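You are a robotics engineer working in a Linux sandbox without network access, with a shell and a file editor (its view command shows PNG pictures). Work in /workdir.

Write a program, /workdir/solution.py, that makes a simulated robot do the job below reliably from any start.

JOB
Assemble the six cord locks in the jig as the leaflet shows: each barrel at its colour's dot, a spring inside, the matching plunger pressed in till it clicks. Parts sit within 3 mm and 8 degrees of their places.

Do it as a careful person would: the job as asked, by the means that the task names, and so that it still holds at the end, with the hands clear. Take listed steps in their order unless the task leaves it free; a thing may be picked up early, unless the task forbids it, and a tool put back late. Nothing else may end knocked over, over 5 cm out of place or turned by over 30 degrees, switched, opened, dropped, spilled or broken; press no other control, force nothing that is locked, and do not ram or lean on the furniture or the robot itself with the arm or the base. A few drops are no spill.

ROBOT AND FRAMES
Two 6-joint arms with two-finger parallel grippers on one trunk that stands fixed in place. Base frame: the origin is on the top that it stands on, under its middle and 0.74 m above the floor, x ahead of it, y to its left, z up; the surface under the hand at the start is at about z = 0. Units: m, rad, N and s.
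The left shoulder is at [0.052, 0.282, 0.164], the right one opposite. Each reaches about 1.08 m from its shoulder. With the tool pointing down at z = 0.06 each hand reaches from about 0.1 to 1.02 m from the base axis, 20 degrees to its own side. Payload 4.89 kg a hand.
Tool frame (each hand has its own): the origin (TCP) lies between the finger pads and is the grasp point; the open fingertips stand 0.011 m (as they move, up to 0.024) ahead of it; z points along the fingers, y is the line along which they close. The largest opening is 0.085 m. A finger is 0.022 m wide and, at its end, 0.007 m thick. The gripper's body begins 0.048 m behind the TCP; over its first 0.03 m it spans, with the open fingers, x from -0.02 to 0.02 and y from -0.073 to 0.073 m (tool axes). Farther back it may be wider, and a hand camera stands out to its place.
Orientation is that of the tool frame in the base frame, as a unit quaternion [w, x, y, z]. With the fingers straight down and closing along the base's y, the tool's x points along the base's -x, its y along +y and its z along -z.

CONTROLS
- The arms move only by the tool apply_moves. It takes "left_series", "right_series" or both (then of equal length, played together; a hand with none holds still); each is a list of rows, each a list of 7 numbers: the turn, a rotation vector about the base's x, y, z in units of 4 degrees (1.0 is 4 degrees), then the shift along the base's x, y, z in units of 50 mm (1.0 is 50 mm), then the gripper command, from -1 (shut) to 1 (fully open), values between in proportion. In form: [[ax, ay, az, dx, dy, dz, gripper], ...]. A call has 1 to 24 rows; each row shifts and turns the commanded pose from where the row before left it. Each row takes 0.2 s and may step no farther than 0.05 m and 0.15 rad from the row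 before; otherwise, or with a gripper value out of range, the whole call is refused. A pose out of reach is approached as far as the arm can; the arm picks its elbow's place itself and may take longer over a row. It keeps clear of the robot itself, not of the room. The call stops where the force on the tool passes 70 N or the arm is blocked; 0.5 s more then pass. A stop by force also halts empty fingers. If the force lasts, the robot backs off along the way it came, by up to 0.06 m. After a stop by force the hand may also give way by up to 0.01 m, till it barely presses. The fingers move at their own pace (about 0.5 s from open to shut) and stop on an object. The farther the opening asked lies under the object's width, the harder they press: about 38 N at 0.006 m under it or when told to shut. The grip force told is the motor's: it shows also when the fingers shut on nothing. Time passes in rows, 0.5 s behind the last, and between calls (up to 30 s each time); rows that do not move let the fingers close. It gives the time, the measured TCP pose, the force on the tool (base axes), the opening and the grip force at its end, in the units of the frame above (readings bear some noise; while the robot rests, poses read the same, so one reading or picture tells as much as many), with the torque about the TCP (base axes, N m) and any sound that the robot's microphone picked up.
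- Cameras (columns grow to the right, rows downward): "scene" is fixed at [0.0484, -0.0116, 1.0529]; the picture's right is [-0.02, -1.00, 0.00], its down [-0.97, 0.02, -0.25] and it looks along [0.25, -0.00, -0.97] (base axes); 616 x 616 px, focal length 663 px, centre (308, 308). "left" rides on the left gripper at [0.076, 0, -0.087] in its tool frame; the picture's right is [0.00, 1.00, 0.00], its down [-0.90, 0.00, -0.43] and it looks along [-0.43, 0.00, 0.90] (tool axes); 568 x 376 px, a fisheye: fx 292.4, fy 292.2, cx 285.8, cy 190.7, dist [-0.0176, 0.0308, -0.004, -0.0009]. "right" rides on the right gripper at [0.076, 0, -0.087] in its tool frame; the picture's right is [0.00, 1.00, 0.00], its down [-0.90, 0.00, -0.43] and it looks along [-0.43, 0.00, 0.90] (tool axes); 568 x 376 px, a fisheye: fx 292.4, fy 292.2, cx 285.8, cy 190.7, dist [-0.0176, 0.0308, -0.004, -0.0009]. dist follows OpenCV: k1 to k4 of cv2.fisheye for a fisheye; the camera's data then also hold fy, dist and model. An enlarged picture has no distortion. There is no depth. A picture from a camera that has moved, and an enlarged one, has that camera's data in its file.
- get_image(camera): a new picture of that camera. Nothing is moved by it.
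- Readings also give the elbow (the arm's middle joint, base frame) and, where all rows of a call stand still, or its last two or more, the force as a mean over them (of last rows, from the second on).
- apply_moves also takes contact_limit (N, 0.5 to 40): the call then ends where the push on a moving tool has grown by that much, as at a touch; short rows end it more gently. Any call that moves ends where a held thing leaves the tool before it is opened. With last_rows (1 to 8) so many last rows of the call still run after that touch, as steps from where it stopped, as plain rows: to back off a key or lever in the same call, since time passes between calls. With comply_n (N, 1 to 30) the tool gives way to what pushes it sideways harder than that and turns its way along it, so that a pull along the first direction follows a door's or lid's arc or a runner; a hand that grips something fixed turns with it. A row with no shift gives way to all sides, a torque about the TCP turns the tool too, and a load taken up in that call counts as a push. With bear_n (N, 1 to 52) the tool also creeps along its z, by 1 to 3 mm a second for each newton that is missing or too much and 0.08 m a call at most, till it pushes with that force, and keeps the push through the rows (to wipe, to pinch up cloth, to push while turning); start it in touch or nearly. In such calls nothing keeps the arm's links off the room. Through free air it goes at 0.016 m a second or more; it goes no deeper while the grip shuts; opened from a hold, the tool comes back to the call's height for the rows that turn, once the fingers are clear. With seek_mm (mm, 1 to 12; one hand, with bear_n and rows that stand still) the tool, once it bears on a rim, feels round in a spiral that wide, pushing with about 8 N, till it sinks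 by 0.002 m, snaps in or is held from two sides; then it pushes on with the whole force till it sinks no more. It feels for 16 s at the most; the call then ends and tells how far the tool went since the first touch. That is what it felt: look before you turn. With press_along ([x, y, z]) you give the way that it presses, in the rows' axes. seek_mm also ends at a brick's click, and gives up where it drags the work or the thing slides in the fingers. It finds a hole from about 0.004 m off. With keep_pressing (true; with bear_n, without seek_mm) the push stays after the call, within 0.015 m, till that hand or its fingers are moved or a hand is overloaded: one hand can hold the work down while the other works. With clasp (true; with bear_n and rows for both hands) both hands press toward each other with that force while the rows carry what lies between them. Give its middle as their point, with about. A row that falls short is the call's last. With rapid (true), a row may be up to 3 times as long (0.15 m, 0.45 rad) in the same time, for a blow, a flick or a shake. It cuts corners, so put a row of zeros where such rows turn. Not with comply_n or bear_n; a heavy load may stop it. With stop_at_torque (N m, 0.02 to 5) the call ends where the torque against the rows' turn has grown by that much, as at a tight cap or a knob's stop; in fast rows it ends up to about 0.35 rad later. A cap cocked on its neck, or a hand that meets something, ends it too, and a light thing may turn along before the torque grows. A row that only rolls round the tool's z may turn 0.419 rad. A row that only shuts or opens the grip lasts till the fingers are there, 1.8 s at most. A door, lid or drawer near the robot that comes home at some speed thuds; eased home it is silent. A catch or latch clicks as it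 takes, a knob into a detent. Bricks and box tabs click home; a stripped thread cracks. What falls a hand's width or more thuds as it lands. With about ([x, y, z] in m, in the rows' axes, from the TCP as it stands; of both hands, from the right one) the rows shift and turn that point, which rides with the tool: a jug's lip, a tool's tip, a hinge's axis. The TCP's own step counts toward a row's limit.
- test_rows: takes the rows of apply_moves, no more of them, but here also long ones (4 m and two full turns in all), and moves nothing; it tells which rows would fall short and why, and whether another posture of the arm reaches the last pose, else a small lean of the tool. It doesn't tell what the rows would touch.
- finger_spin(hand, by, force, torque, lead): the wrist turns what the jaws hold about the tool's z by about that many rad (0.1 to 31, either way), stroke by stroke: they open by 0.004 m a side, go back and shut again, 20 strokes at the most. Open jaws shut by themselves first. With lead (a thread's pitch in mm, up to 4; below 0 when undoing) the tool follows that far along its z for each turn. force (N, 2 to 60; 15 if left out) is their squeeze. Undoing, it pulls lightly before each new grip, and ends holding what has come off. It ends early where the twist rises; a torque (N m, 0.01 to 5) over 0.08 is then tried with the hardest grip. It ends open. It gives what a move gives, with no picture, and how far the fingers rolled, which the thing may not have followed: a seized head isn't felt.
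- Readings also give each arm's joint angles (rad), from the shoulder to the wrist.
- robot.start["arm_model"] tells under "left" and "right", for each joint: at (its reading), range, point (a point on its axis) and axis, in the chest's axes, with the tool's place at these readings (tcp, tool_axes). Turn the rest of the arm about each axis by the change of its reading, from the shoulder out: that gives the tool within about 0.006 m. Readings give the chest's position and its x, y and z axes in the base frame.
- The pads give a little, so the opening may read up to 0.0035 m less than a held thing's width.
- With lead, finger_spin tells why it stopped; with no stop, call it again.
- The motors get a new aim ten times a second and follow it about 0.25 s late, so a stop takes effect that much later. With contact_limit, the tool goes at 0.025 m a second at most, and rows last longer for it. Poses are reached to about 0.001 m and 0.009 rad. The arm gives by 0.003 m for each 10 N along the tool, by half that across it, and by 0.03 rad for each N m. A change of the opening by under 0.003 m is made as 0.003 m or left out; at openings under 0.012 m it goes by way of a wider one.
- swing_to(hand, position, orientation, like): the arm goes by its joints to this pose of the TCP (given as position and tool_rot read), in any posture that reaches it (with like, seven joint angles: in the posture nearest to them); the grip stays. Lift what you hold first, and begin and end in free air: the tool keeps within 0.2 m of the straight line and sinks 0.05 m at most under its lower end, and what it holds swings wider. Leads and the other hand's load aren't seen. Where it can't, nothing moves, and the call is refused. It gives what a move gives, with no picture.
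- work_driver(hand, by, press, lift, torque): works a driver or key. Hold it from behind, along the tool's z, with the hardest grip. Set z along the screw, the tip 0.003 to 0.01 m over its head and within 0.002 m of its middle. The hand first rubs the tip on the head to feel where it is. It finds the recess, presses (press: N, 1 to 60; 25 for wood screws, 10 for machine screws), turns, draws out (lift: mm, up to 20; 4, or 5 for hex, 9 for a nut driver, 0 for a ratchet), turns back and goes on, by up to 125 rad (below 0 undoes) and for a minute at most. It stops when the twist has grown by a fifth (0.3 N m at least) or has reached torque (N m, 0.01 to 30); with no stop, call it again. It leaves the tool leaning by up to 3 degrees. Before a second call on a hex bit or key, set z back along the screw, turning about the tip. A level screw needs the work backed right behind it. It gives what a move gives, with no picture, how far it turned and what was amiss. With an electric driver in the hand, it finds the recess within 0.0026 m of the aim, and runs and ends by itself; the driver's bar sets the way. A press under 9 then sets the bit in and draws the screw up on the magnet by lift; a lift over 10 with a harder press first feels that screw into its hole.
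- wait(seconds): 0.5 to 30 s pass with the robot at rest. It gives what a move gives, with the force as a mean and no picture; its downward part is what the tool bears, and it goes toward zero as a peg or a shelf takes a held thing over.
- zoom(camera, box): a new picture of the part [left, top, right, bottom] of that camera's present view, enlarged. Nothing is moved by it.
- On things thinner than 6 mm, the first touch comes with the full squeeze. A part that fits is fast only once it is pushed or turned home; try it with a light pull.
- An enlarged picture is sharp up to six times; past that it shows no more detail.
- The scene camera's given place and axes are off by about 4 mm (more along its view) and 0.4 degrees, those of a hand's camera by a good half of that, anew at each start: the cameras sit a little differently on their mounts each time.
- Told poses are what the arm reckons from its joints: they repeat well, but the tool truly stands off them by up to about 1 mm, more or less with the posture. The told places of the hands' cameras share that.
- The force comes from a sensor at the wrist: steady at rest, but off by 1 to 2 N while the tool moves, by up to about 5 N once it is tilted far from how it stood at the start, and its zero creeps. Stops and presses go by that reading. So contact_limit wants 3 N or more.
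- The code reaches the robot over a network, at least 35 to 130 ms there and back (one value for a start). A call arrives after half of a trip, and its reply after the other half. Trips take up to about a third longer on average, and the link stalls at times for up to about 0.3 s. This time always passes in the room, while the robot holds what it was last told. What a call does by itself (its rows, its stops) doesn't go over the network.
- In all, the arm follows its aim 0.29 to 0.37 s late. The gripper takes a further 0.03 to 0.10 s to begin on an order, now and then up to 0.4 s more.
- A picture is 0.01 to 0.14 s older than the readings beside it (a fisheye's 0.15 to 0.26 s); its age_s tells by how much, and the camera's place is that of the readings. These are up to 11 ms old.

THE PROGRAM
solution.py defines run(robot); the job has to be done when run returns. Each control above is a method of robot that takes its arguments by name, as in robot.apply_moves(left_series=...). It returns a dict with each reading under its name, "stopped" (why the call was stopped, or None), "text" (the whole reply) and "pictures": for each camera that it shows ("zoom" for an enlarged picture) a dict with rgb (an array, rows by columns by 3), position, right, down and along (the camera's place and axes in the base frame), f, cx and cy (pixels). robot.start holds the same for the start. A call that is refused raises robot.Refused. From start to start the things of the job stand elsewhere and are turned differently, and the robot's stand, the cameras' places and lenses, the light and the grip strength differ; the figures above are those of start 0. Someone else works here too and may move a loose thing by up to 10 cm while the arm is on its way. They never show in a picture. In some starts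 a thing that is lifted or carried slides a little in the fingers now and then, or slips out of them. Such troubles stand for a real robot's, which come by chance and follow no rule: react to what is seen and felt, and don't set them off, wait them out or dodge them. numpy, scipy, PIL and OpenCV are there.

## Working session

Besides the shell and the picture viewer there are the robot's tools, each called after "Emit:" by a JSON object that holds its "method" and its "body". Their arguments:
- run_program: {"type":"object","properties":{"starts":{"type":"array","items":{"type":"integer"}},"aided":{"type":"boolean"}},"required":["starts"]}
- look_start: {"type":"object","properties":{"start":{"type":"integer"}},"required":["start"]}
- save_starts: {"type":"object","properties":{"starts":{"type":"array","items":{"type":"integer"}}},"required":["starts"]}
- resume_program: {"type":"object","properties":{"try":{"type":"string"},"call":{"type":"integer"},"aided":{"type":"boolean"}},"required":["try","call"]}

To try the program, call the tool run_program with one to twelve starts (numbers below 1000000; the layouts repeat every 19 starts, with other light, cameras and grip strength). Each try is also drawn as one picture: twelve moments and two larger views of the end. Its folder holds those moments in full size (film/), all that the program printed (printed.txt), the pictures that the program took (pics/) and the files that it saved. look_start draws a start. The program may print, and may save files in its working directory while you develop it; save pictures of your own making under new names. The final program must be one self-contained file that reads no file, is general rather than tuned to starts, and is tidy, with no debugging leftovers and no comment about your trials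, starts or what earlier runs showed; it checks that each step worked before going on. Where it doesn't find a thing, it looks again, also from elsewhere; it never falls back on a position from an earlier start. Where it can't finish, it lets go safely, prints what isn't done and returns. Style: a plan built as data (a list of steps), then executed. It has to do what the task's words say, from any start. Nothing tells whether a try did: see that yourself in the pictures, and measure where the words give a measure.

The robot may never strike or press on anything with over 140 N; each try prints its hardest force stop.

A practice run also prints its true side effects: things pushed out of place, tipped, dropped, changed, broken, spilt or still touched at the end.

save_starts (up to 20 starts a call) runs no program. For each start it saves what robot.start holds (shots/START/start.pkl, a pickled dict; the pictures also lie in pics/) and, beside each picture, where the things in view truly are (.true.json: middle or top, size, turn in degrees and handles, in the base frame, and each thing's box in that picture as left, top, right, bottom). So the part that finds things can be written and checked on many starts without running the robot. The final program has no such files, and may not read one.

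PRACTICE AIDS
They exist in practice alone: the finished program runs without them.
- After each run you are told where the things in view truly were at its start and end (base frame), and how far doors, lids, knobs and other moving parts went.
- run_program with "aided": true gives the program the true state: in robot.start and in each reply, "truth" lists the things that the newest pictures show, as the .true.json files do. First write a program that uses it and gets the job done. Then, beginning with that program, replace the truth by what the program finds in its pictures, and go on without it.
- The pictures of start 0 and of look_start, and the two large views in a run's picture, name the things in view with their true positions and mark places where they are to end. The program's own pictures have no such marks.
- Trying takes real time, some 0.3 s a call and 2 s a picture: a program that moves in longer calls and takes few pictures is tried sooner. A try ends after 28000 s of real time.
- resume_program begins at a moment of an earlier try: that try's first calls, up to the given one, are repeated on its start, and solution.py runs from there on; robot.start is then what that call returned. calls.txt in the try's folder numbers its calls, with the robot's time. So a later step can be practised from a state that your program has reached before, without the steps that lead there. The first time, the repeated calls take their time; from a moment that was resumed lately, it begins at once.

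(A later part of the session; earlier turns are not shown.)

View /workdir/runs/044_start207/film.png

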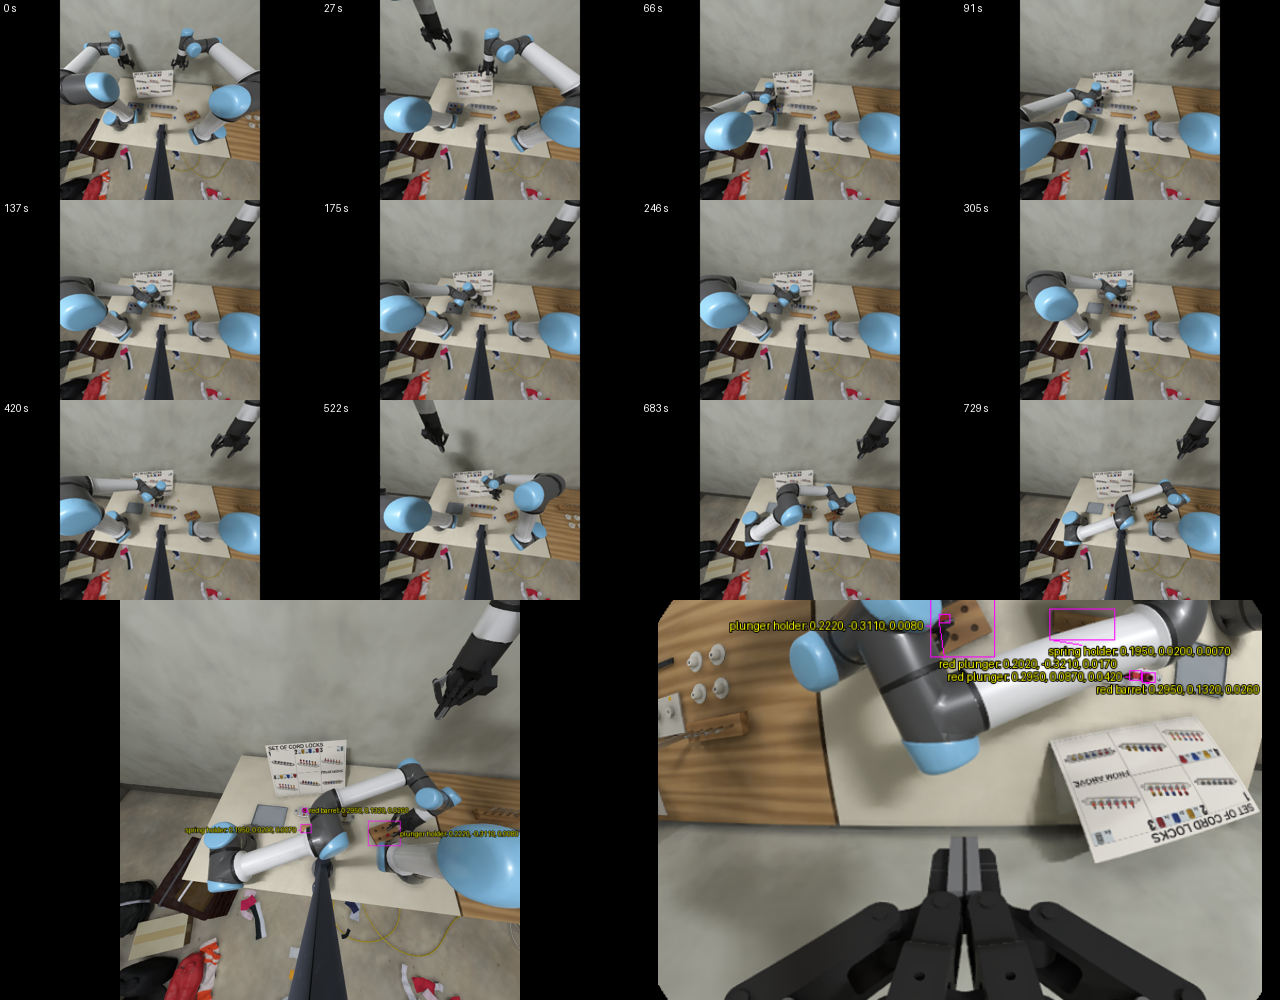

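```bash
cd /workdir && ls && wc -l src/*.py && cat runs/044_start207/printed.txt
```

```text
ba.py
ba15.npy
ba2.py
build.sh
dev_drop.py
dev_flip.py
dev_log.py
dev_twist.py
dev_x.py
e1.py
ed.py
exp1.py
exp2.py
exp3.py
exp4.py
exp5.py
exp6.py
exp7.py
exp_base.py
explib.py
final.sh
final_v1.py
fing.py
geo.py
grid.py
lib.py
lst.py
mont.py
off.py
parts.py
pics
runs
shots
showlog.sh
solution.py
src
src_before
start0
sumlog.sh
survey_prog.py
t1.py
t10.py
t11.py
t12.py
t13.py
t14.py
t15.py
t16.py
t17.py
t18.py
t19.py
t2.py
t20.py
t21.py
t22.py
t23.py
t24.py
t25.py
t26.py
t27.py
t28.py
t29.py
t3.py
t30.py
t31.py
t4.py
t5.py
t6.py
t7.py
t8.py
t9.py
t_plan.py
t_reg.py
t_static.py
t_survey.py
tables.pkl
v
   134 src/a_core.py
   118 src/b_body.py
    72 src/c_camera.py
   138 src/d_motion.py
   158 src/e_fit.py
   126 src/f_parts.py
   274 src/g_table.py
   159 src/h_close.py
   331 src/i_plan.py
   526 src/j_work.py
  2036 total
set the plunger in seat 6: the fingers met something 15 mm too early
set the plunger in seat 6: there is no free way for the arm
set the plunger in seat 6: there is no free way for the arm
set the plunger in seat 6: there is no free way for the arm
set the plunger in seat 6: there is no free way for the arm
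set the plunger in seat 6: there is no free way for the arm
set the plunger in seat 6: there is no free way for the arm
set the plunger in seat 6: there is no free way for the arm
set the plunger in seat 6: there is no free way for the arm
set the plunger in seat 6: there is no free way for the arm
set the plunger in seat 6: there is no free way for the arm
set the plunger in seat 6: there is no free way for the arm
set the plunger in seat 6: there is no free way for the arm
set the plunger in seat 6: there is no free way for the arm
set the plunger in seat 6: there is no free way for the arm
set the plunger in seat 6: there is no free way for the arm
check the lock in seat 1: there is no free way for the arm
check the lock in seat 1: there is no free way for the arm
check the lock in seat 1: there is no free way for the arm
check the lock in seat 1: there is no free way for the arm
check the lock in seat 1: there is no free way for the arm
check the lock in seat 1: there is no free way for the arm
check the lock in seat 1: there is no free way for the arm
check the lock in seat 1: there is no free way for the arm
check the lock in seat 1: there is no free way for the arm
check the lock in seat 1: there is no free way for the arm
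check the lock in seat 1: there is no free way for the arm
check the lock in seat 1: there is no free way for the arm
check the lock in seat 1: there is no free way for the arm
check the lock in seat 1: there is no free way for the arm
check the lock in seat 1: there is no free way for the arm
check the lock in seat 1: there is no free way for the arm
check the lock in seat 2: there is no free way for the arm
check the lock in seat 2: there is no free way for the arm
check the lock in seat 2: there is no free way for the arm
check the lock in seat 2: there is no free way for the arm
check the lock in seat 2: there is no free way for the arm
check the lock in seat 2: there is no free way for the arm
check the lock in seat 2: there is no free way for the arm
check the lock in seat 2: there is no free way for the arm
check the lock in seat 2: there is no free way for the arm
check the lock in seat 2: there is no free way for the arm
check the lock in seat 2: there is no free way for the arm
check the lock in seat 2: there is no free way for the arm
check the lock in seat 2: there is no free way for the arm
check the lock in seat 2: there is no free way for the arm
check the lock in seat 2: there is no free way for the arm
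check the lock in seat 2: there is no free way for the arm
check the lock in seat 3: there is no free way for the arm
check the lock in seat 3: there is no free way for the arm
check the lock in seat 3: there is no free way for the arm
check the lock in seat 3: there is no free way for the arm
check the lock in seat 3: there is no free way for the arm
check the lock in seat 3: there is no free way for the arm
check the lock in seat 3: there is no free way for the arm
check the lock in seat 3: there is no free way for the arm
check the lock in seat 3: there is no free way for the arm
check the lock in seat 3: there is no free way for the arm
check the lock in seat 3: there is no free way for the arm
check the lock in seat 3: there is no free way for the arm
check the lock in seat 3: there is no free way for the arm
check the lock in seat 3: there is no free way for the arm
check the lock in seat 3: there is no free way for the arm
check the lock in seat 3: there is no free way for the arm
check the lock in seat 4: there is no free way for the arm
check the lock in seat 4: there is no free way for the arm
check the lock in seat 4: there is no free way for the arm
check the lock in seat 4: there is no free way for the arm
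check the lock in seat 4: there is no free way for the arm
check the lock in seat 4: there is no free way for the arm
check the lock in seat 4: there is no free way for the arm
check the lock in seat 4: there is no free way for the arm
check the lock in seat 4: there is no free way for the arm
check the lock in seat 4: there is no free way for the arm
check the lock in seat 4: there is no free way for the arm
check the lock in seat 4: there is no free way for the arm
check the lock in seat 4: there is no free way for the arm
check the lock in seat 4: there is no free way for the arm
check the lock in seat 4: there is no free way for the arm
check the lock in seat 4: there is no free way for the arm
check the lock in seat 5: there is no free way for the arm
check the lock in seat 5: there is no free way for the arm
check the lock in seat 5: there is no free way for the arm
check the lock in seat 5: there is no free way for the arm
check the lock in seat 5: there is no free way for the arm
check the lock in seat 5: there is no free way for the arm
check the lock in seat 5: there is no free way for the arm
check the lock in seat 5: there is no free way for the arm
check the lock in seat 5: there is no free way for the arm
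check the lock in seat 5: there is no free way for the arm
check the lock in seat 5: there is no free way for the arm
check the lock in seat 5: there is no free way for the arm
check the lock in seat 5: there is no free way for the arm
check the lock in seat 5: there is no free way for the arm
check the lock in seat 5: there is no free way for the arm
check the lock in seat 5: there is no free way for the arm
clear the hands: there is no free way for the arm
clear the hands: there is no free way for the arm
clear the hands: there is no free way for the arm
clear the hands: there is no free way for the arm
clear the hands: there is no free way for the arm
clear the hands: there is no free way for the arm
clear the hands: there is no free way for the arm
clear the hands: there is no free way for the arm
clear the hands: there is no free way for the arm
clear the hands: there is no free way for the arm
clear the hands: there is no free way for the arm
clear the hands: there is no free way for the arm
clear the hands: there is no free way for the arm
clear the hands: there is no free way for the arm
clear the hands: there is no free way for the arm
clear the hands: there is no free way for the arm
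Not done: set the plunger in seat 6; straighten the plunger in seat 6; press the plunger in seat 6; check the lock in seat 1; check the lock in seat 2; check the lock in seat 3; check the lock in seat 4; check the lock in seat 5; check the lock in seat 6; clear the hands
```

```bash
cd /workdir && cat src/a_core.py src/b_body.py src/i_plan.py
```

```text
"""Assembles six cord locks in their jig: barrels, then springs, then plungers.

The hand cameras survey the table.  Each part is then looked at closely, gripped
in a way that suits both its place and its seat, measured in the fingers, set in
by feel and checked.  Units are m, rad and N; poses are 4x4 matrices.
"""
from collections import Counter, deque
from collections.abc import Callable
from contextlib import suppress
from dataclasses import dataclass, field, replace
from functools import lru_cache, partial
from itertools import combinations, product

import cv2
import numpy as np
from scipy.ndimage import binary_fill_holes, map_coordinates
from scipy.spatial.transform import Rotation

MM = 1e-3
DEG = np.pi / 180
X, Y, Z = np.eye(3)


class Trouble(Exception):
    """A step went wrong in a way that a new attempt may mend."""


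# ---------------------------------------------------------------- geometry

def turn(vector):
    return Rotation.from_rotvec(vector).as_matrix()


def rotvec(matrix):
    return Rotation.from_matrix(matrix).as_rotvec()


def pose(place=(0, 0, 0), axes=None):
    out = np.eye(4)
    out[:3, 3] = place
    if axes is not None:
        out[:3, :3] = axes
    return out


def inverse(T):
    return pose(-T[:3, :3].T @ T[:3, 3], T[:3, :3].T)


def carry(T, points):
    return np.asarray(points) @ T[:3, :3].T + T[:3, 3]


def shifted(T, step):
    return pose(T[:3, 3] + step, T[:3, :3])


def unit(v):
    return v / (np.linalg.norm(v, axis=-1, keepdims=True) + 1e-12)


def cross(a, b):
    return np.array([a[1] * b[2] - a[2] * b[1], a[2] * b[0] - a[0] * b[2], a[0] * b[1] - a[1] * b[0]])


def wrap(angle):
    return (angle + np.pi) % (2 * np.pi) - np.pi


def heading(v):
    return np.arctan2(v[1], v[0])


def apart(a, b):
    """Distance of two places as seen from above."""
    return float(np.hypot(a[0] - b[0], a[1] - b[1]))


def tool_axes(yaw, lean=0.0):
    """Fingers down, camera toward -x at yaw 0.  A positive lean raises the camera's side."""
    return turn(Z * yaw) @ turn(Y * lean) @ np.diag([-1.0, 1.0, -1.0])


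@dataclass
class Box:
    """An obstacle: a box with rounded edges."""
    frame: np.ndarray
    half: tuple
    radius: float = 0.0

    def distance(self, points):
        return Crowd([self]).distances(points)[0].reshape(np.shape(points)[:-1])

    def corners(self):
        signs = np.array([[x, y, z] for x in (-1, 1) for y in (-1, 1) for z in (-1, 1)])
        return carry(self.frame, signs * self.half)


def capsule(a, b, radius):
    a, b = np.asarray(a, float), np.asarray(b, float)
    z = unit(b - a)
    x = unit(cross(z, X if abs(z[0]) < 0.9 else Y))
    half = (radius, radius, np.linalg.norm(b - a) / 2 + radius)
    return Box(pose((a + b) / 2, np.c_[x, cross(z, x), z]), half, radius)


class Crowd:
    """Many boxes, asked all at once."""

    def __init__(self, boxes):
        self.frames = np.array([box.frame for box in boxes])
        self.halves = np.array([box.half for box in boxes])[:, None]
        self.radii = np.array([box.radius for box in boxes])[:, None]

    def distances(self, points, which=slice(None)):
        frames, radii = self.frames[which], self.radii[which]
        q = np.abs((points - frames[:, None, :3, 3]) @ frames[:, :3, :3]) - self.halves[which] + radii[..., None]
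        return np.linalg.norm(np.maximum(q, 0), axis=-1) + np.minimum(q.max(-1), 0) - radii

    def clearance(self, balls, far=0.03):
        """The least gap to these balls (rows of x, y, z, radius), capped at far."""
        middle = (balls[:, :3].min(0) + balls[:, :3].max(0)) / 2
        spread = np.max(np.linalg.norm(balls[:, :3] - middle, axis=1) + balls[:, 3])
        near = self.distances(middle)[:, 0] < spread + far
        return float(np.min(self.distances(balls[:, :3], near) - balls[:, 3], initial=far))


def balls_along(a, b, radius, spacing):
    count = max(2, int(np.ceil(np.linalg.norm(np.subtract(b, a)) / spacing)) + 1)
    return np.c_[np.linspace(a, b, count), np.full(count, radius)]


def carry_balls(T, balls):
    return np.c_[carry(T, balls[:, :3]), balls[:, 3]]


# ---------------------------------------------------------------- the robot's shape

SIDE = {"left": 1, "right": -1}
OTHER = {"left": "right", "right": "left"}
FULL_GAP = 0.085
PAD_HALF, PAD_LENGTH, PAD_THICK, PAD_CORNER = 0.011, 0.03735, 0.0066, 0.0048
UPPER_ARM, FOREARM, ARM_OFFSET, WRIST_LINK, TOOL_LENGTH, SHOULDER_Z = 0.425, 0.392, 0.134, 0.1, 0.242, 0.163
JOINT_RANGE = np.array([[-2.96, 2.96], [-1.65, 1.95], [0.04, 2.86], [-1.15, 4.76], [0.0, 2.96], [-3.05, 3.05]])
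MAST = [Box(pose((0, 0, 0.02)), (0.05, 0.05, 0.06), 0.04),
        Box(pose((-0.025, 0, 0.089)), (0.095, 0.026, 0.011)),
        capsule((0, 0, 0.1), (-0.165, 0, 0.85), 0.02),
        Box(pose((-0.12, 0, 0.88)), (0.08, 0.07, 0.07), 0.02)]


def tip(gap):
    """How far the fingertips stand ahead of the TCP at this opening."""
    return np.sqrt(0.0575 ** 2 - (gap / 2 - 0.0057) ** 2) - 0.0331


def pad_outline(gap):
    """The corners of a pad's face as (x, z) in the tool frame."""
    arc = np.linspace(0, np.pi / 2, 6)
    corner = np.c_[PAD_HALF - PAD_CORNER * (1 - np.cos(arc)), tip(gap) - PAD_CORNER * (1 - np.sin(arc))]
    root = tip(gap) - PAD_LENGTH
    return np.vstack([[[PAD_HALF, root]], corner, corner[::-1] * [-1, 1], [[-PAD_HALF, root]]])


@lru_cache(maxsize=None)
def hand_balls(gap):
    """The gripper and its camera as balls in the tool frame."""
    y, end, outline = gap / 2, tip(gap), pad_outline(gap)
    finger = [balls_along((a[0], face, a[1]), (b[0], face, b[1]), 0, 0.005)
              for a, b in zip(outline, outline[1:]) for face in (y, y + PAD_THICK)]
    for x in (-0.0045, 0.0045):
        finger.append(balls_along((x, y + 0.0095, end - 0.007), (x, y + 0.0095, end - 0.04), 0.0035, 0.005))
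    for x in (-0.013, 0, 0.013):
        finger.append(balls_along((x, y + 0.007, end - 0.044), (x, 0.013, -0.064), 0.0075, 0.01))
    for x in (-0.008, 0.008):
        finger.append(balls_along((x, y + 0.025, end - 0.05), (x, 0.056 + 0.09 * gap, -0.076 - 0.2 * gap), 0.008, 0.01))
    finger = np.vstack(finger)
    body = [balls_along((0, -0.022, -0.068), (0, 0.022, -0.068), 0.022, 0.015),
            balls_along((0, 0, -0.11), (0, 0, -0.15), 0.043, 0.02),
            balls_along((0.082, -0.006, -0.099), (0.082, 0.006, -0.099), 0.019, 0.012),
            balls_along((0.04, 0, -0.12), (0.07, 0, -0.105), 0.009, 0.01),
            balls_along((-0.044, 0, -0.092), (-0.044, 0, -0.11), 0.021, 0.01)]
    return np.vstack([finger, finger * [1, -1, 1, 1], *body])


def arm_base(name):
    return np.array([0.06, 0.42 * SIDE[name], 0])


def arm_posture(name, T):
    """Joint angles and link capsules (from, to, radius) for a tool pose, or None out of reach."""
    side, base = SIDE[name], arm_base(name)
    along = T[:3, 2]
    wrist = T[:3, 3] - TOOL_LENGTH * along
    if apart(wrist, base) < ARM_OFFSET + 0.01:
        return None
    azimuth = heading(wrist - base) + side * np.arcsin(ARM_OFFSET / apart(wrist, base))
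    out = np.array([np.cos(azimuth), np.sin(azimuth), 0])
    inward = -side * cross(Z, out)
    link = unit(-side * cross(along, inward))
    hub = base + Z * SHOULDER_Z
    reach = wrist - WRIST_LINK * link - hub
    r, h = reach @ out, reach[2]
    bend = (r * r + h * h - UPPER_ARM ** 2 - FOREARM ** 2) / (2 * UPPER_ARM * FOREARM)
    if abs(bend) > 1:
        return None
    elbow = np.arccos(bend)
    lift = np.arctan2(r, h) - np.arctan2(FOREARM * np.sin(elbow), UPPER_ARM + FOREARM * bend)
    pitch = lift + elbow - np.arctan2(-link[2], link @ out)
    roll = side * np.arctan2(cross(link, T[:3, 0]) @ along, -link @ T[:3, 0])
    joints = np.array([-side * wrap(azimuth), lift, elbow, wrap(pitch - 1.8) + 1.8,
                       np.arccos(np.clip(along @ inward, -1, 1)), roll])
    knee = hub + UPPER_ARM * (np.sin(lift) * out + np.cos(lift) * Z)
    root = hub + r * out + h * Z
    links = [(base + 0.06 * Z, hub + 0.02 * Z, 0.062),
             (hub + 0.04 * inward, hub + 0.15 * inward, 0.062),
             (hub + 0.138 * inward, knee + 0.138 * inward, 0.052),
             (knee + 0.02 * inward, knee + 0.15 * inward, 0.06),
             (knee + 0.007 * inward, root + 0.007 * inward, 0.042),
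             (root - 0.01 * inward, root + 0.12 * inward, 0.042),
             (root + ARM_OFFSET * inward - 0.015 * link, wrist, 0.042),
             (wrist - 0.02 * along, wrist + 0.09 * along, 0.042)]
    return joints, links


def joint_margin(joints):
    return float(min(np.min(joints - JOINT_RANGE[:, 0]), np.min(JOINT_RANGE[:, 1] - joints)))


def body_solids(tools):
    """Convex solids that cover the mast and the arms' lower links, for these tool poses."""
    globe = unit(np.array([v for v in product((-1, 0, 1), repeat=3) if any(v)], float)) * 1.1
    rim = turn(np.outer(np.arange(16), Z) * np.pi / 8) @ X
    solids = [MAST[1].corners(), np.vstack([0.047 * rim, 0.04 * rim + 0.03 * Z])]
    for name, T in tools.items():
        solids.append(arm_base(name) + np.vstack([0.078 * rim, 0.065 * rim + 0.1 * Z]))
        if posture := arm_posture(name, T):
            solids += [np.vstack([a + radius * globe, b + radius * globe]) for a, b, radius in posture[1][:4]]
    return solids


def link_balls(links):
    share = np.linspace(0, 1, 9)[:, None]
    return np.vstack([np.c_[a + share * (b - a), np.full(len(share), radius)] for a, b, radius in links])


def link_gap(balls, links):
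    """The least gap between balls and links."""
    gaps = []
    for a, b, radius in links:
        share = np.clip((balls[:, :3] - a) @ (b - a) / ((b - a) @ (b - a)), 0, 1)
        gaps.append(np.min(np.linalg.norm(balls[:, :3] - a - share[:, None] * (b - a), axis=1) - balls[:, 3]) - radius)
    return min(gaps)


# ---------------------------------------------------------------- planning routes and grasps

HOVER, DRAG, DOUBT = 0.035, 0.025, 0.002
LEVELS = (0.085, 0.11, 0.15, 0.22, 0.32, 0.45)
LEANS = np.array([0, 10, 20, 30, 35, 40, 45, 50, 55, 60]) * DEG
PAD_SPOTS = np.array(list(product([0, 2.5, -2.5, 5, -5, 7, -7, 8.5, -8.5], [0], [-2.5, -3.2, -4, -5.5, -7.5]))) * MM
PAD_FACE = Box(pose((0, 0, -PAD_LENGTH / 2)), np.array([PAD_HALF, 1, PAD_LENGTH / 2]), PAD_CORNER)


def crowding(room, least, ample):
    """The cost of having only this much room: none if it is ample, endless under the least."""
    return np.inf if room < least else 3 * (max(0.0, ample - room) / (ample - least)) ** 2


def hand_cost(name, busy, place):
    """The busy hand is preferred, but not for the far side of the table."""
    return 0.3 * (name != busy) + 2.5 * max(0, -SIDE[name] * place[1])


class Room:
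    """The free space of one arm while the other is parked."""

    def __init__(self, table, name, but=None):
        self.name = name
        home = arm_posture(name, park_pose(name))[0]
        self.barred = [joints for joints in table.barred[name] if np.linalg.norm(joints - home) > 0.4]
        boxes = table.obstacles(but)
        self.things = Crowd(boxes)
        self.widened = Crowd([replace(box, half=box.half + DOUBT * (1 - box.frame[2, :3] ** 2)) for box in boxes])
        parked = park_pose(OTHER[name])
        self.other = arm_posture(OTHER[name], parked)[1] + [(parked[:3, 3] + 0.06 * Z, parked[:3, 3] + 0.1 * Z, 0.11)]
        self.fixed = Crowd(MAST + table.bounds())

    def for_fingers(self, T, gap, load=None):
        """The gap between the things on the table and the hand with its load."""
        balls = hand_balls(round(gap, 3))
        return self.things.clearance(carry_balls(T, balls if load is None else np.vstack([balls, load])), 0.01)

    def for_arm(self, T, gap):
        """The room that the arm has to spare, toward the robot, its surroundings and its joints' ends."""
        posture = arm_posture(self.name, T)
        if posture is None or joint_margin(posture[0]) < 0.02:
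            return -1.0
        joints, links = posture
        hand, arm = carry_balls(T, hand_balls(round(gap, 3))), link_balls(links[3:])
        return min(0.1 * joint_margin(joints),
                   *(0.05 * (np.linalg.norm(joints - barred) - 0.3) for barred in self.barred),
                   link_gap(hand, links[:3] + self.other) - 0.04,
                   link_gap(hand, links[3:5]) - 0.02,
                   link_gap(link_balls(links[6:]), links[:3]) - 0.035,
                   link_gap(arm, self.other) - 0.02,
                   self.fixed.clearance(np.vstack([hand, arm])) - 0.003,
                   self.fixed.clearance(link_balls(links[3:4]), 0.06) - 0.03,
                   self.things.clearance(arm, 0.05) - 0.02)

    def arm_cost(self, T, gap):
        """The cost of coming down to this pose."""
        cost = crowding(self.for_arm(T, gap), 0.002, 0.02)
        if cost == np.inf or self.for_arm(shifted(T, HOVER * Z), gap) < 0.002:
            return np.inf
        return cost + 0.05 * arm_posture(self.name, T)[0][5] ** 2

    def blindness(self, T, point):
        """The cost of what stands between the camera at this pose and the point."""
        ray = carry(T, CAMERA_MOUNT[:3, 3]) - point
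        sight = balls_along(point + 0.018 * unit(ray), point + 0.8 * ray, 0, 0.008)
        free = min(self.things.clearance(sight), self.fixed.clearance(sight) - 0.005,
                   link_gap(sight, self.other + arm_posture(self.name, T)[1][:5]))
        return 3 * np.clip(1 - free / 0.004, 0, 1)

    def route(self, start, end, gap, load=None):
        """Poses from start to end that keep clear of everything, low and direct if that can be; or None."""
        tightest, legs = np.clip(self.for_arm(start, gap), -0.02, 0), {}

        def passable(way, margin):
            if any(self.for_arm(T, gap) < tightest * (np.linalg.norm((T - start)[:3, 3]) < 0.15) for T in way[1:]):
                return False
            rolls = [posture[0][5] for posture in (arm_posture(self.name, T) for T in way) if posture]
            between = (T for a, b in zip(way, way[1:]) for T in line(a, b, stride=STRIDE if margin < 0.005 else 0.014))
            return np.all(abs(np.diff(rolls)) < 1) and all(self.for_fingers(T, gap, load) > margin for T in between)

        def leg(a, b, margin):
            key = a.tobytes(), b.tobytes()
            if key not in legs:
                ways = sorted((line(a, b, laps) for laps in (0, 1, -1)), key=len)
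                legs[key] = next((way + [b] for way in ways if passable([a] + way, margin)), None)
            return legs[key]

        def raised(T, level, backward=False):
            way = T[:3, 2] if backward else Z
            return shifted(T, max(0, level - T[2, 3]) * way / way[2])

        ys = (start[1, 3] + end[1, 3]) / 2, 0.6 * start[1, 3], 0.6 * end[1, 3], 0
        detours = [[], [start[:2, 3]], [end[:2, 3]], *([place] for place in product((0.26, 0.18, 0.34), ys))]
        for detour, level, *backward in product(detours, LEVELS, (False, True), (False, True)):
            stops = [start, raised(start, level, backward[0]),
                     *(pose((*place, level), T[:3, :3]) for place in detour for T in (start, end)),
                     raised(end, level, backward[1]), end]
            poses = []
            for k, (a, b) in enumerate(zip(stops, stops[1:])):
                more = [] if np.allclose(a, b) else leg(a, b, 0.002 if k in (0, len(stops) - 2) else 0.008)
                if more is None:
                    break
                poses += more
            else:
                return poses


def vantage(table, hands, busy, point, slants, distances, yaw=None, aspect=lambda toward: 0):
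    """A hand's name and a pose from which it sees the point.  The aspect is the cost of looking from a direction."""
    rooms = {name: Room(table, name) for name in SIDE}
    yaw = split_yaw(hands[busy].aim[:3, :3])[0] if yaw is None else yaw
    options = []
    for name, (i, slant), (j, distance), k in product(SIDE, enumerate(slants), enumerate(distances), range(-3, 5)):
        T = viewpoint(point, yaw + k * np.pi / 4, slant, distance)
        cost = 0.15 * i + 0.7 * j + 0.2 * abs(k) + hand_cost(name, busy, point)
        options.append((cost + aspect(unit(carry(T, CAMERA_MOUNT[:3, 3]) - point)), name, T))
    best = (np.inf, None, None)
    for cost, name, T in sorted(options, key=lambda option: option[0]):
        if cost >= best[0]:
            break
        room, gap = rooms[name], hands[name].gap
        cost += crowding(room.for_arm(T, gap), 0.002, 0.015)
        if cost < best[0] and room.for_fingers(T, gap) >= 0.01:
            best = min(best, (cost + room.blindness(T, point), name, T), key=lambda option: option[0])
    if best[1] is None:
        raise Trouble("no hand can get a look at it")
    return best[1:]


@dataclass
class Grasp:
    """A way to take a part, and the pose in which to let it go again."""
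    cost: float = np.inf
    hand: str = None
    tool: np.ndarray = None
    held: np.ndarray = None
    width: float = 0.0
    opening: float = 0.0
    goal: np.ndarray = None
    direct: bool = True


def lean_cost(axes, most_roll=0.25):
    """Leaning costs; a tool that lies too flat or on its side will not do."""
    lean = np.arccos(np.clip(-axes[2, 2], -1, 1))
    return (lean / (45 * DEG)) ** 2 if lean < 62 * DEG and abs(axes[2, 1]) < most_roll else np.inf


def stances(part):
    """The tool orientations from which the jaws can close on a part: cost, its pose once gripped, tool axes, width."""
    axis = part.pose[:3, 2]
    standing = abs(axis[2]) > 0.9
    count = 24 if standing and part.kind is SPRING else 4
    first = heading(part.pose[:3, 0] if standing else axis)
    for k, lean in product(range(count), np.r_[LEANS, -LEANS[1:]]):
        axes, own = tool_axes(first + 2 * np.pi * k / count, lean), part.pose
        endwise = abs(axes[:, 1] @ axis) > 0.7
        if endwise:
            axes = turn(cross(axes[:, 1], axis) * np.sign(axes[:, 1] @ axis)) @ axes
        else:
            # The pads roll the part till it lies square between them.  A spring has no top or side of its own.
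            up = -axis if part.kind is SPRING and axis @ axes[:, 2] > 0 else axis
            across = unit(cross(axes[:, 1], up))
            square = np.c_[across, cross(up, across), up]
            quarters = 0 if part.kind is SPRING else round(heading(own[:3, 0] @ square) / (np.pi / 2))
            own = pose(part.place, square @ turn(Z * quarters * np.pi / 2))
        width = np.ptp(np.vstack(part.kind.solids) @ own[:3, :3].T @ axes[:, 1])
        # An oval that is gripped by its narrow sides may twist, and a standing one need not be.
        yield lean_cost(axes, 0.6) + 10 * width + (endwise or standing and width > 0.017), own, axes, width


def pad_holds(kind, own, axes, width):
    """The tool poses that put the part's handle between the pads, with their costs, the firmest first."""
    handle = carry(own, np.outer(np.linspace(*kind.handle, 12), Z))
    middle = handle.mean(0)
    middle -= axes[:, 1] * ((middle - own[:3, 3]) @ axes[:, 1])
    on_pad = ((handle - middle) @ axes + PAD_SPOTS[:, None]).reshape(-1, 3)
    covered = np.clip(-PAD_FACE.distance(on_pad) / (3.5 * MM), 0, 1).reshape(len(PAD_SPOTS), -1).mean(1)
    costs = 4 * (1 - covered) ** 2 + 0.5 * (PAD_SPOTS[:, 0] / (8 * MM)) ** 2 - 20 * PAD_SPOTS[:, 2]
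    return [(costs[k], pose(middle - axes @ (PAD_SPOTS[k] + tip(width) * Z), axes))
            for k in np.argsort(costs) if covered[k] > 0.35]


def free_spots(table, near, but=None):
    """Places on the bare table with room all round, the handiest first."""
    grid = np.array(list(product(np.arange(0.13, 0.5, 0.02), np.arange(-0.36, 0.37, 0.02), [0.012])))
    room = Crowd(table.obstacles(but)[1:] + MAST).distances(grid).min(0)
    hubs = np.min([np.linalg.norm(grid - arm_base(name), axis=1) for name in SIDE], 0)
    cost = 0.5 * np.linalg.norm(grid - near, axis=1) - 6 * np.minimum(room, 0.05) - np.minimum(hubs, 0.3)
    spots = []
    for k in np.argsort(cost):
        if room[k] > 0.03 and all(apart(grid[k], spot) > 0.07 for spot in spots):
            spots.append(grid[k] * [1, 1, 0])
    return spots


class Planner:
    """Finds the grasp that suits both where a part is and where it has to go."""

    def __init__(self, table, part, busy, failed):
        self.table, self.part, self.busy, self.failed = table, part, busy, failed
        self.rooms = {name: Room(table, name, part) for name in SIDE}
        self.fingers = self.rooms[busy].for_fingers

    def failures(self, axes, part):
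        """How often a grasp like this has gone wrong."""
        return sum(apart(T[:3, 3], part.place) < 0.04 and np.linalg.norm(rotvec(axes @ T[:3, :3].T)) < 25 * DEG
                   for T in self.failed)

    def grasp(self, part, goals, drops):
        """The cheapest grasp that brings the part to one of the goals (cost, pose), or at most a drop above it."""
        options = []
        for cost, own, axes, width in stances(part):
            cost += 2 * self.failures(axes, part)
            ends = []
            for extra, goal in goals:
                end_axes = goal[:3, :3] @ own[:3, :3].T @ axes
                if lean_cost(end_axes) < np.inf:
                    ends.append((extra + lean_cost(end_axes) + 0.03 * (1 - axes[:, 1] @ end_axes[:, 1]), goal))
            if ends:
                options.append((cost + min(end[0] for end in ends), cost, own, axes, width, ends))
        best = Grasp()
        for bound, cost, own, axes, width, ends in sorted(options, key=lambda option: option[0]):
            if bound + 0.9 >= best.cost:
                break
            holds = pad_holds(part.kind, own, axes, width)
            firmest, arms = holds[0][1], []
            for name, room in self.rooms.items():
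                at_part = room.arm_cost(firmest, width) + hand_cost(name, self.busy, part.place)
                if at_part + bound < best.cost:
                    at_part += room.blindness(shifted(firmest, HOVER * Z), part.place) / 2
                    for extra, goal in ends:
                        at_goal = room.arm_cost(shifted(goal, drops[0] * Z) @ inverse(own) @ firmest, width)
                        arms.append((at_part + extra + at_goal, name, goal))
            arm_cost, name, goal = min(arms, key=lambda arm: arm[0], default=(np.inf, None, None))
            for hold_cost, tool in holds:
                total = cost + arm_cost + hold_cost
                if total + 0.25 >= best.cost:
                    break
                taking, opening = self.taking(tool, width)
                if total + taking < best.cost:
                    held = inverse(tool) @ own
                    leaving, end = self.leaving(goal, drops, held, width)
                    total += taking + leaving
                    if total < best.cost and all(self.rooms[name].arm_cost(T, width) < np.inf
                                                 for T in (tool, end @ inverse(held))):
                        best = Grasp(total, name, tool, held, width, opening, end)
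        return best

    def taking(self, tool, width):
        """The cost of the tightness round the fingers at this pose, and the opening to come down with."""
        options, widened = [(np.inf, 0.0)], self.rooms[self.busy].widened
        for extra, spare in ((0, 12 * MM), (0.3, 8 * MM), (1, 5 * MM)):
            gaps = (width, width + spare)
            if min(options)[0] > extra and all(self.fingers(tool, gap) > 0.7 * MM for gap in gaps):
                hands = [carry_balls(shifted(tool, 2 * MM * Z), hand_balls(round(gap, 3))) for gap in gaps]
                beside = min(widened.clearance(balls, 0.01) for balls in hands)
                options.append((extra + crowding(beside, -1.5 * MM, 3 * MM), width + spare))
        return min(options)

    def leaving(self, goal, drops, held, width):
        """The cost of the tightness round the fingers at the goal, and the part's pose in which to let it go."""
        options = []
        for drop in drops:
            room = self.fingers(shifted(goal, drop * Z) @ inverse(held), width)
            options.append((crowding(room, 0.7 * MM, 2 * MM) / 3 + 200 * (drop - drops[0]), drop))
        cost, drop = min(options)
        return cost, shifted(goal, drop * Z)

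    def to_seat(self, part, seat):
        home = seat.frame(self.table.jig, part.kind)
        quarters = range(4) if part.kind is SPRING else (0, 2)
        goals = [(0.8 * (k % 2), home @ pose(axes=turn(Z * k * np.pi / 2))) for k in quarters]
        return self.grasp(part, goals, part.kind.drops)

    def to_table(self, seat):
        """The grasp that lays the part down where, and so that, it is better to take."""
        kind, now = self.part.kind, self.part.pose[:3, :3]
        attitudes = [(0, now)] + [(1.5, axes) for axes in kind.rests[:2] if abs(axes[2, 2] - now[2, 2]) > 0.5]
        if now[2, 2] < -0.9:
            # A part that stands on its head is tipped so far that it settles on its side.
            attitudes = [(0, tipped(120, roll)) for roll in (0, 90)]
        fallback = Grasp()
        if self.grasp(self.part, [(0, shifted(self.part.pose, HOVER * Z))], (0,)).cost == np.inf:
            return fallback
        for spot in free_spots(self.table, self.part.place, self.part)[:8]:
            goals = []
            for (extra, axes), yaw in product(attitudes, np.arange(8) * np.pi / 4):
                axes = turn(Z * (yaw - heading(axes[:, 0] if abs(axes[2, 2]) > 0.9 else axes[:, 2]))) @ axes
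                laid = replace(self.part, pose=pose(spot + Z * kind.height(axes), axes), floor=0.0)
                goals.append((extra + min(self.to_seat(laid, seat).cost, 20), laid.pose))
            best = replace(self.grasp(self.part, goals, (0,)), direct=False)
            fallback = min(fallback, best, key=lambda grasp: grasp.cost)
            if best.cost < 8:
                break
        return fallback

    def plan(self, seat):
        direct = self.to_seat(self.part, seat)
        if direct.cost < 4:
            return direct
        staged = self.to_table(seat)
        return direct if direct.cost < staged.cost + 1 else staged

    def way_out(self):
        """A rough pinch, from any side, that draws the part into the open."""
        part, best = self.part, Grasp()
        crowd = Crowd(self.table.obstacles(part)[1:] + MAST)
        shares = np.array([[0.25], [0.5], [0.75], [1]])
        steps = sorted(turn(np.outer(np.arange(12), Z) * np.pi / 6) @ X * DRAG,
                       key=lambda step: np.exp(-crowd.distances(part.place + shares * step) / (8 * MM)).sum())
        for lean, yaw in product(np.array([0, 20, -20, 40, -40]) * DEG, np.arange(24) * np.pi / 12):
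            axes = tool_axes(yaw, lean)
            across = np.vstack(part.kind.solids) @ part.pose[:3, :3].T @ axes[:, 1]
            middle, width = part.place + axes[:, 1] * (across.max() + across.min()) / 2, np.ptp(across)
            for x, depth in product((0, 4, -4, 7, -7, 9.5, -9.5), (3, 1, -1.5)):
                tool = pose(middle - axes @ [x * MM, 0, tip(width) - depth * MM], axes)
                cost = lean_cost(axes) + (x / 7) ** 2 + (3 - depth) ** 2 / 5 + 2 * self.failures(axes, part)
                taking, opening = self.taking(tool, width) if cost < best.cost else (np.inf, 0)
                for (rank, step), name in product(enumerate(steps[:4]), SIDE) if cost + taking < best.cost else ():
                    total = cost + taking + 0.3 * rank + hand_cost(name, self.busy, middle)
                    way = [shifted(tool, share * step + MM * Z) for share in shares]
                    if total < best.cost and all(self.fingers(T, opening) > 0.7 * MM for T in way):
                        room, held = self.rooms[name], inverse(tool) @ part.pose
                        total += room.arm_cost(tool, opening) + room.arm_cost(way[-1], opening) / 2
                        if total < best.cost:
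                            best = Grasp(total, name, tool, held, width, opening, way[-1] @ held)
        return best
```

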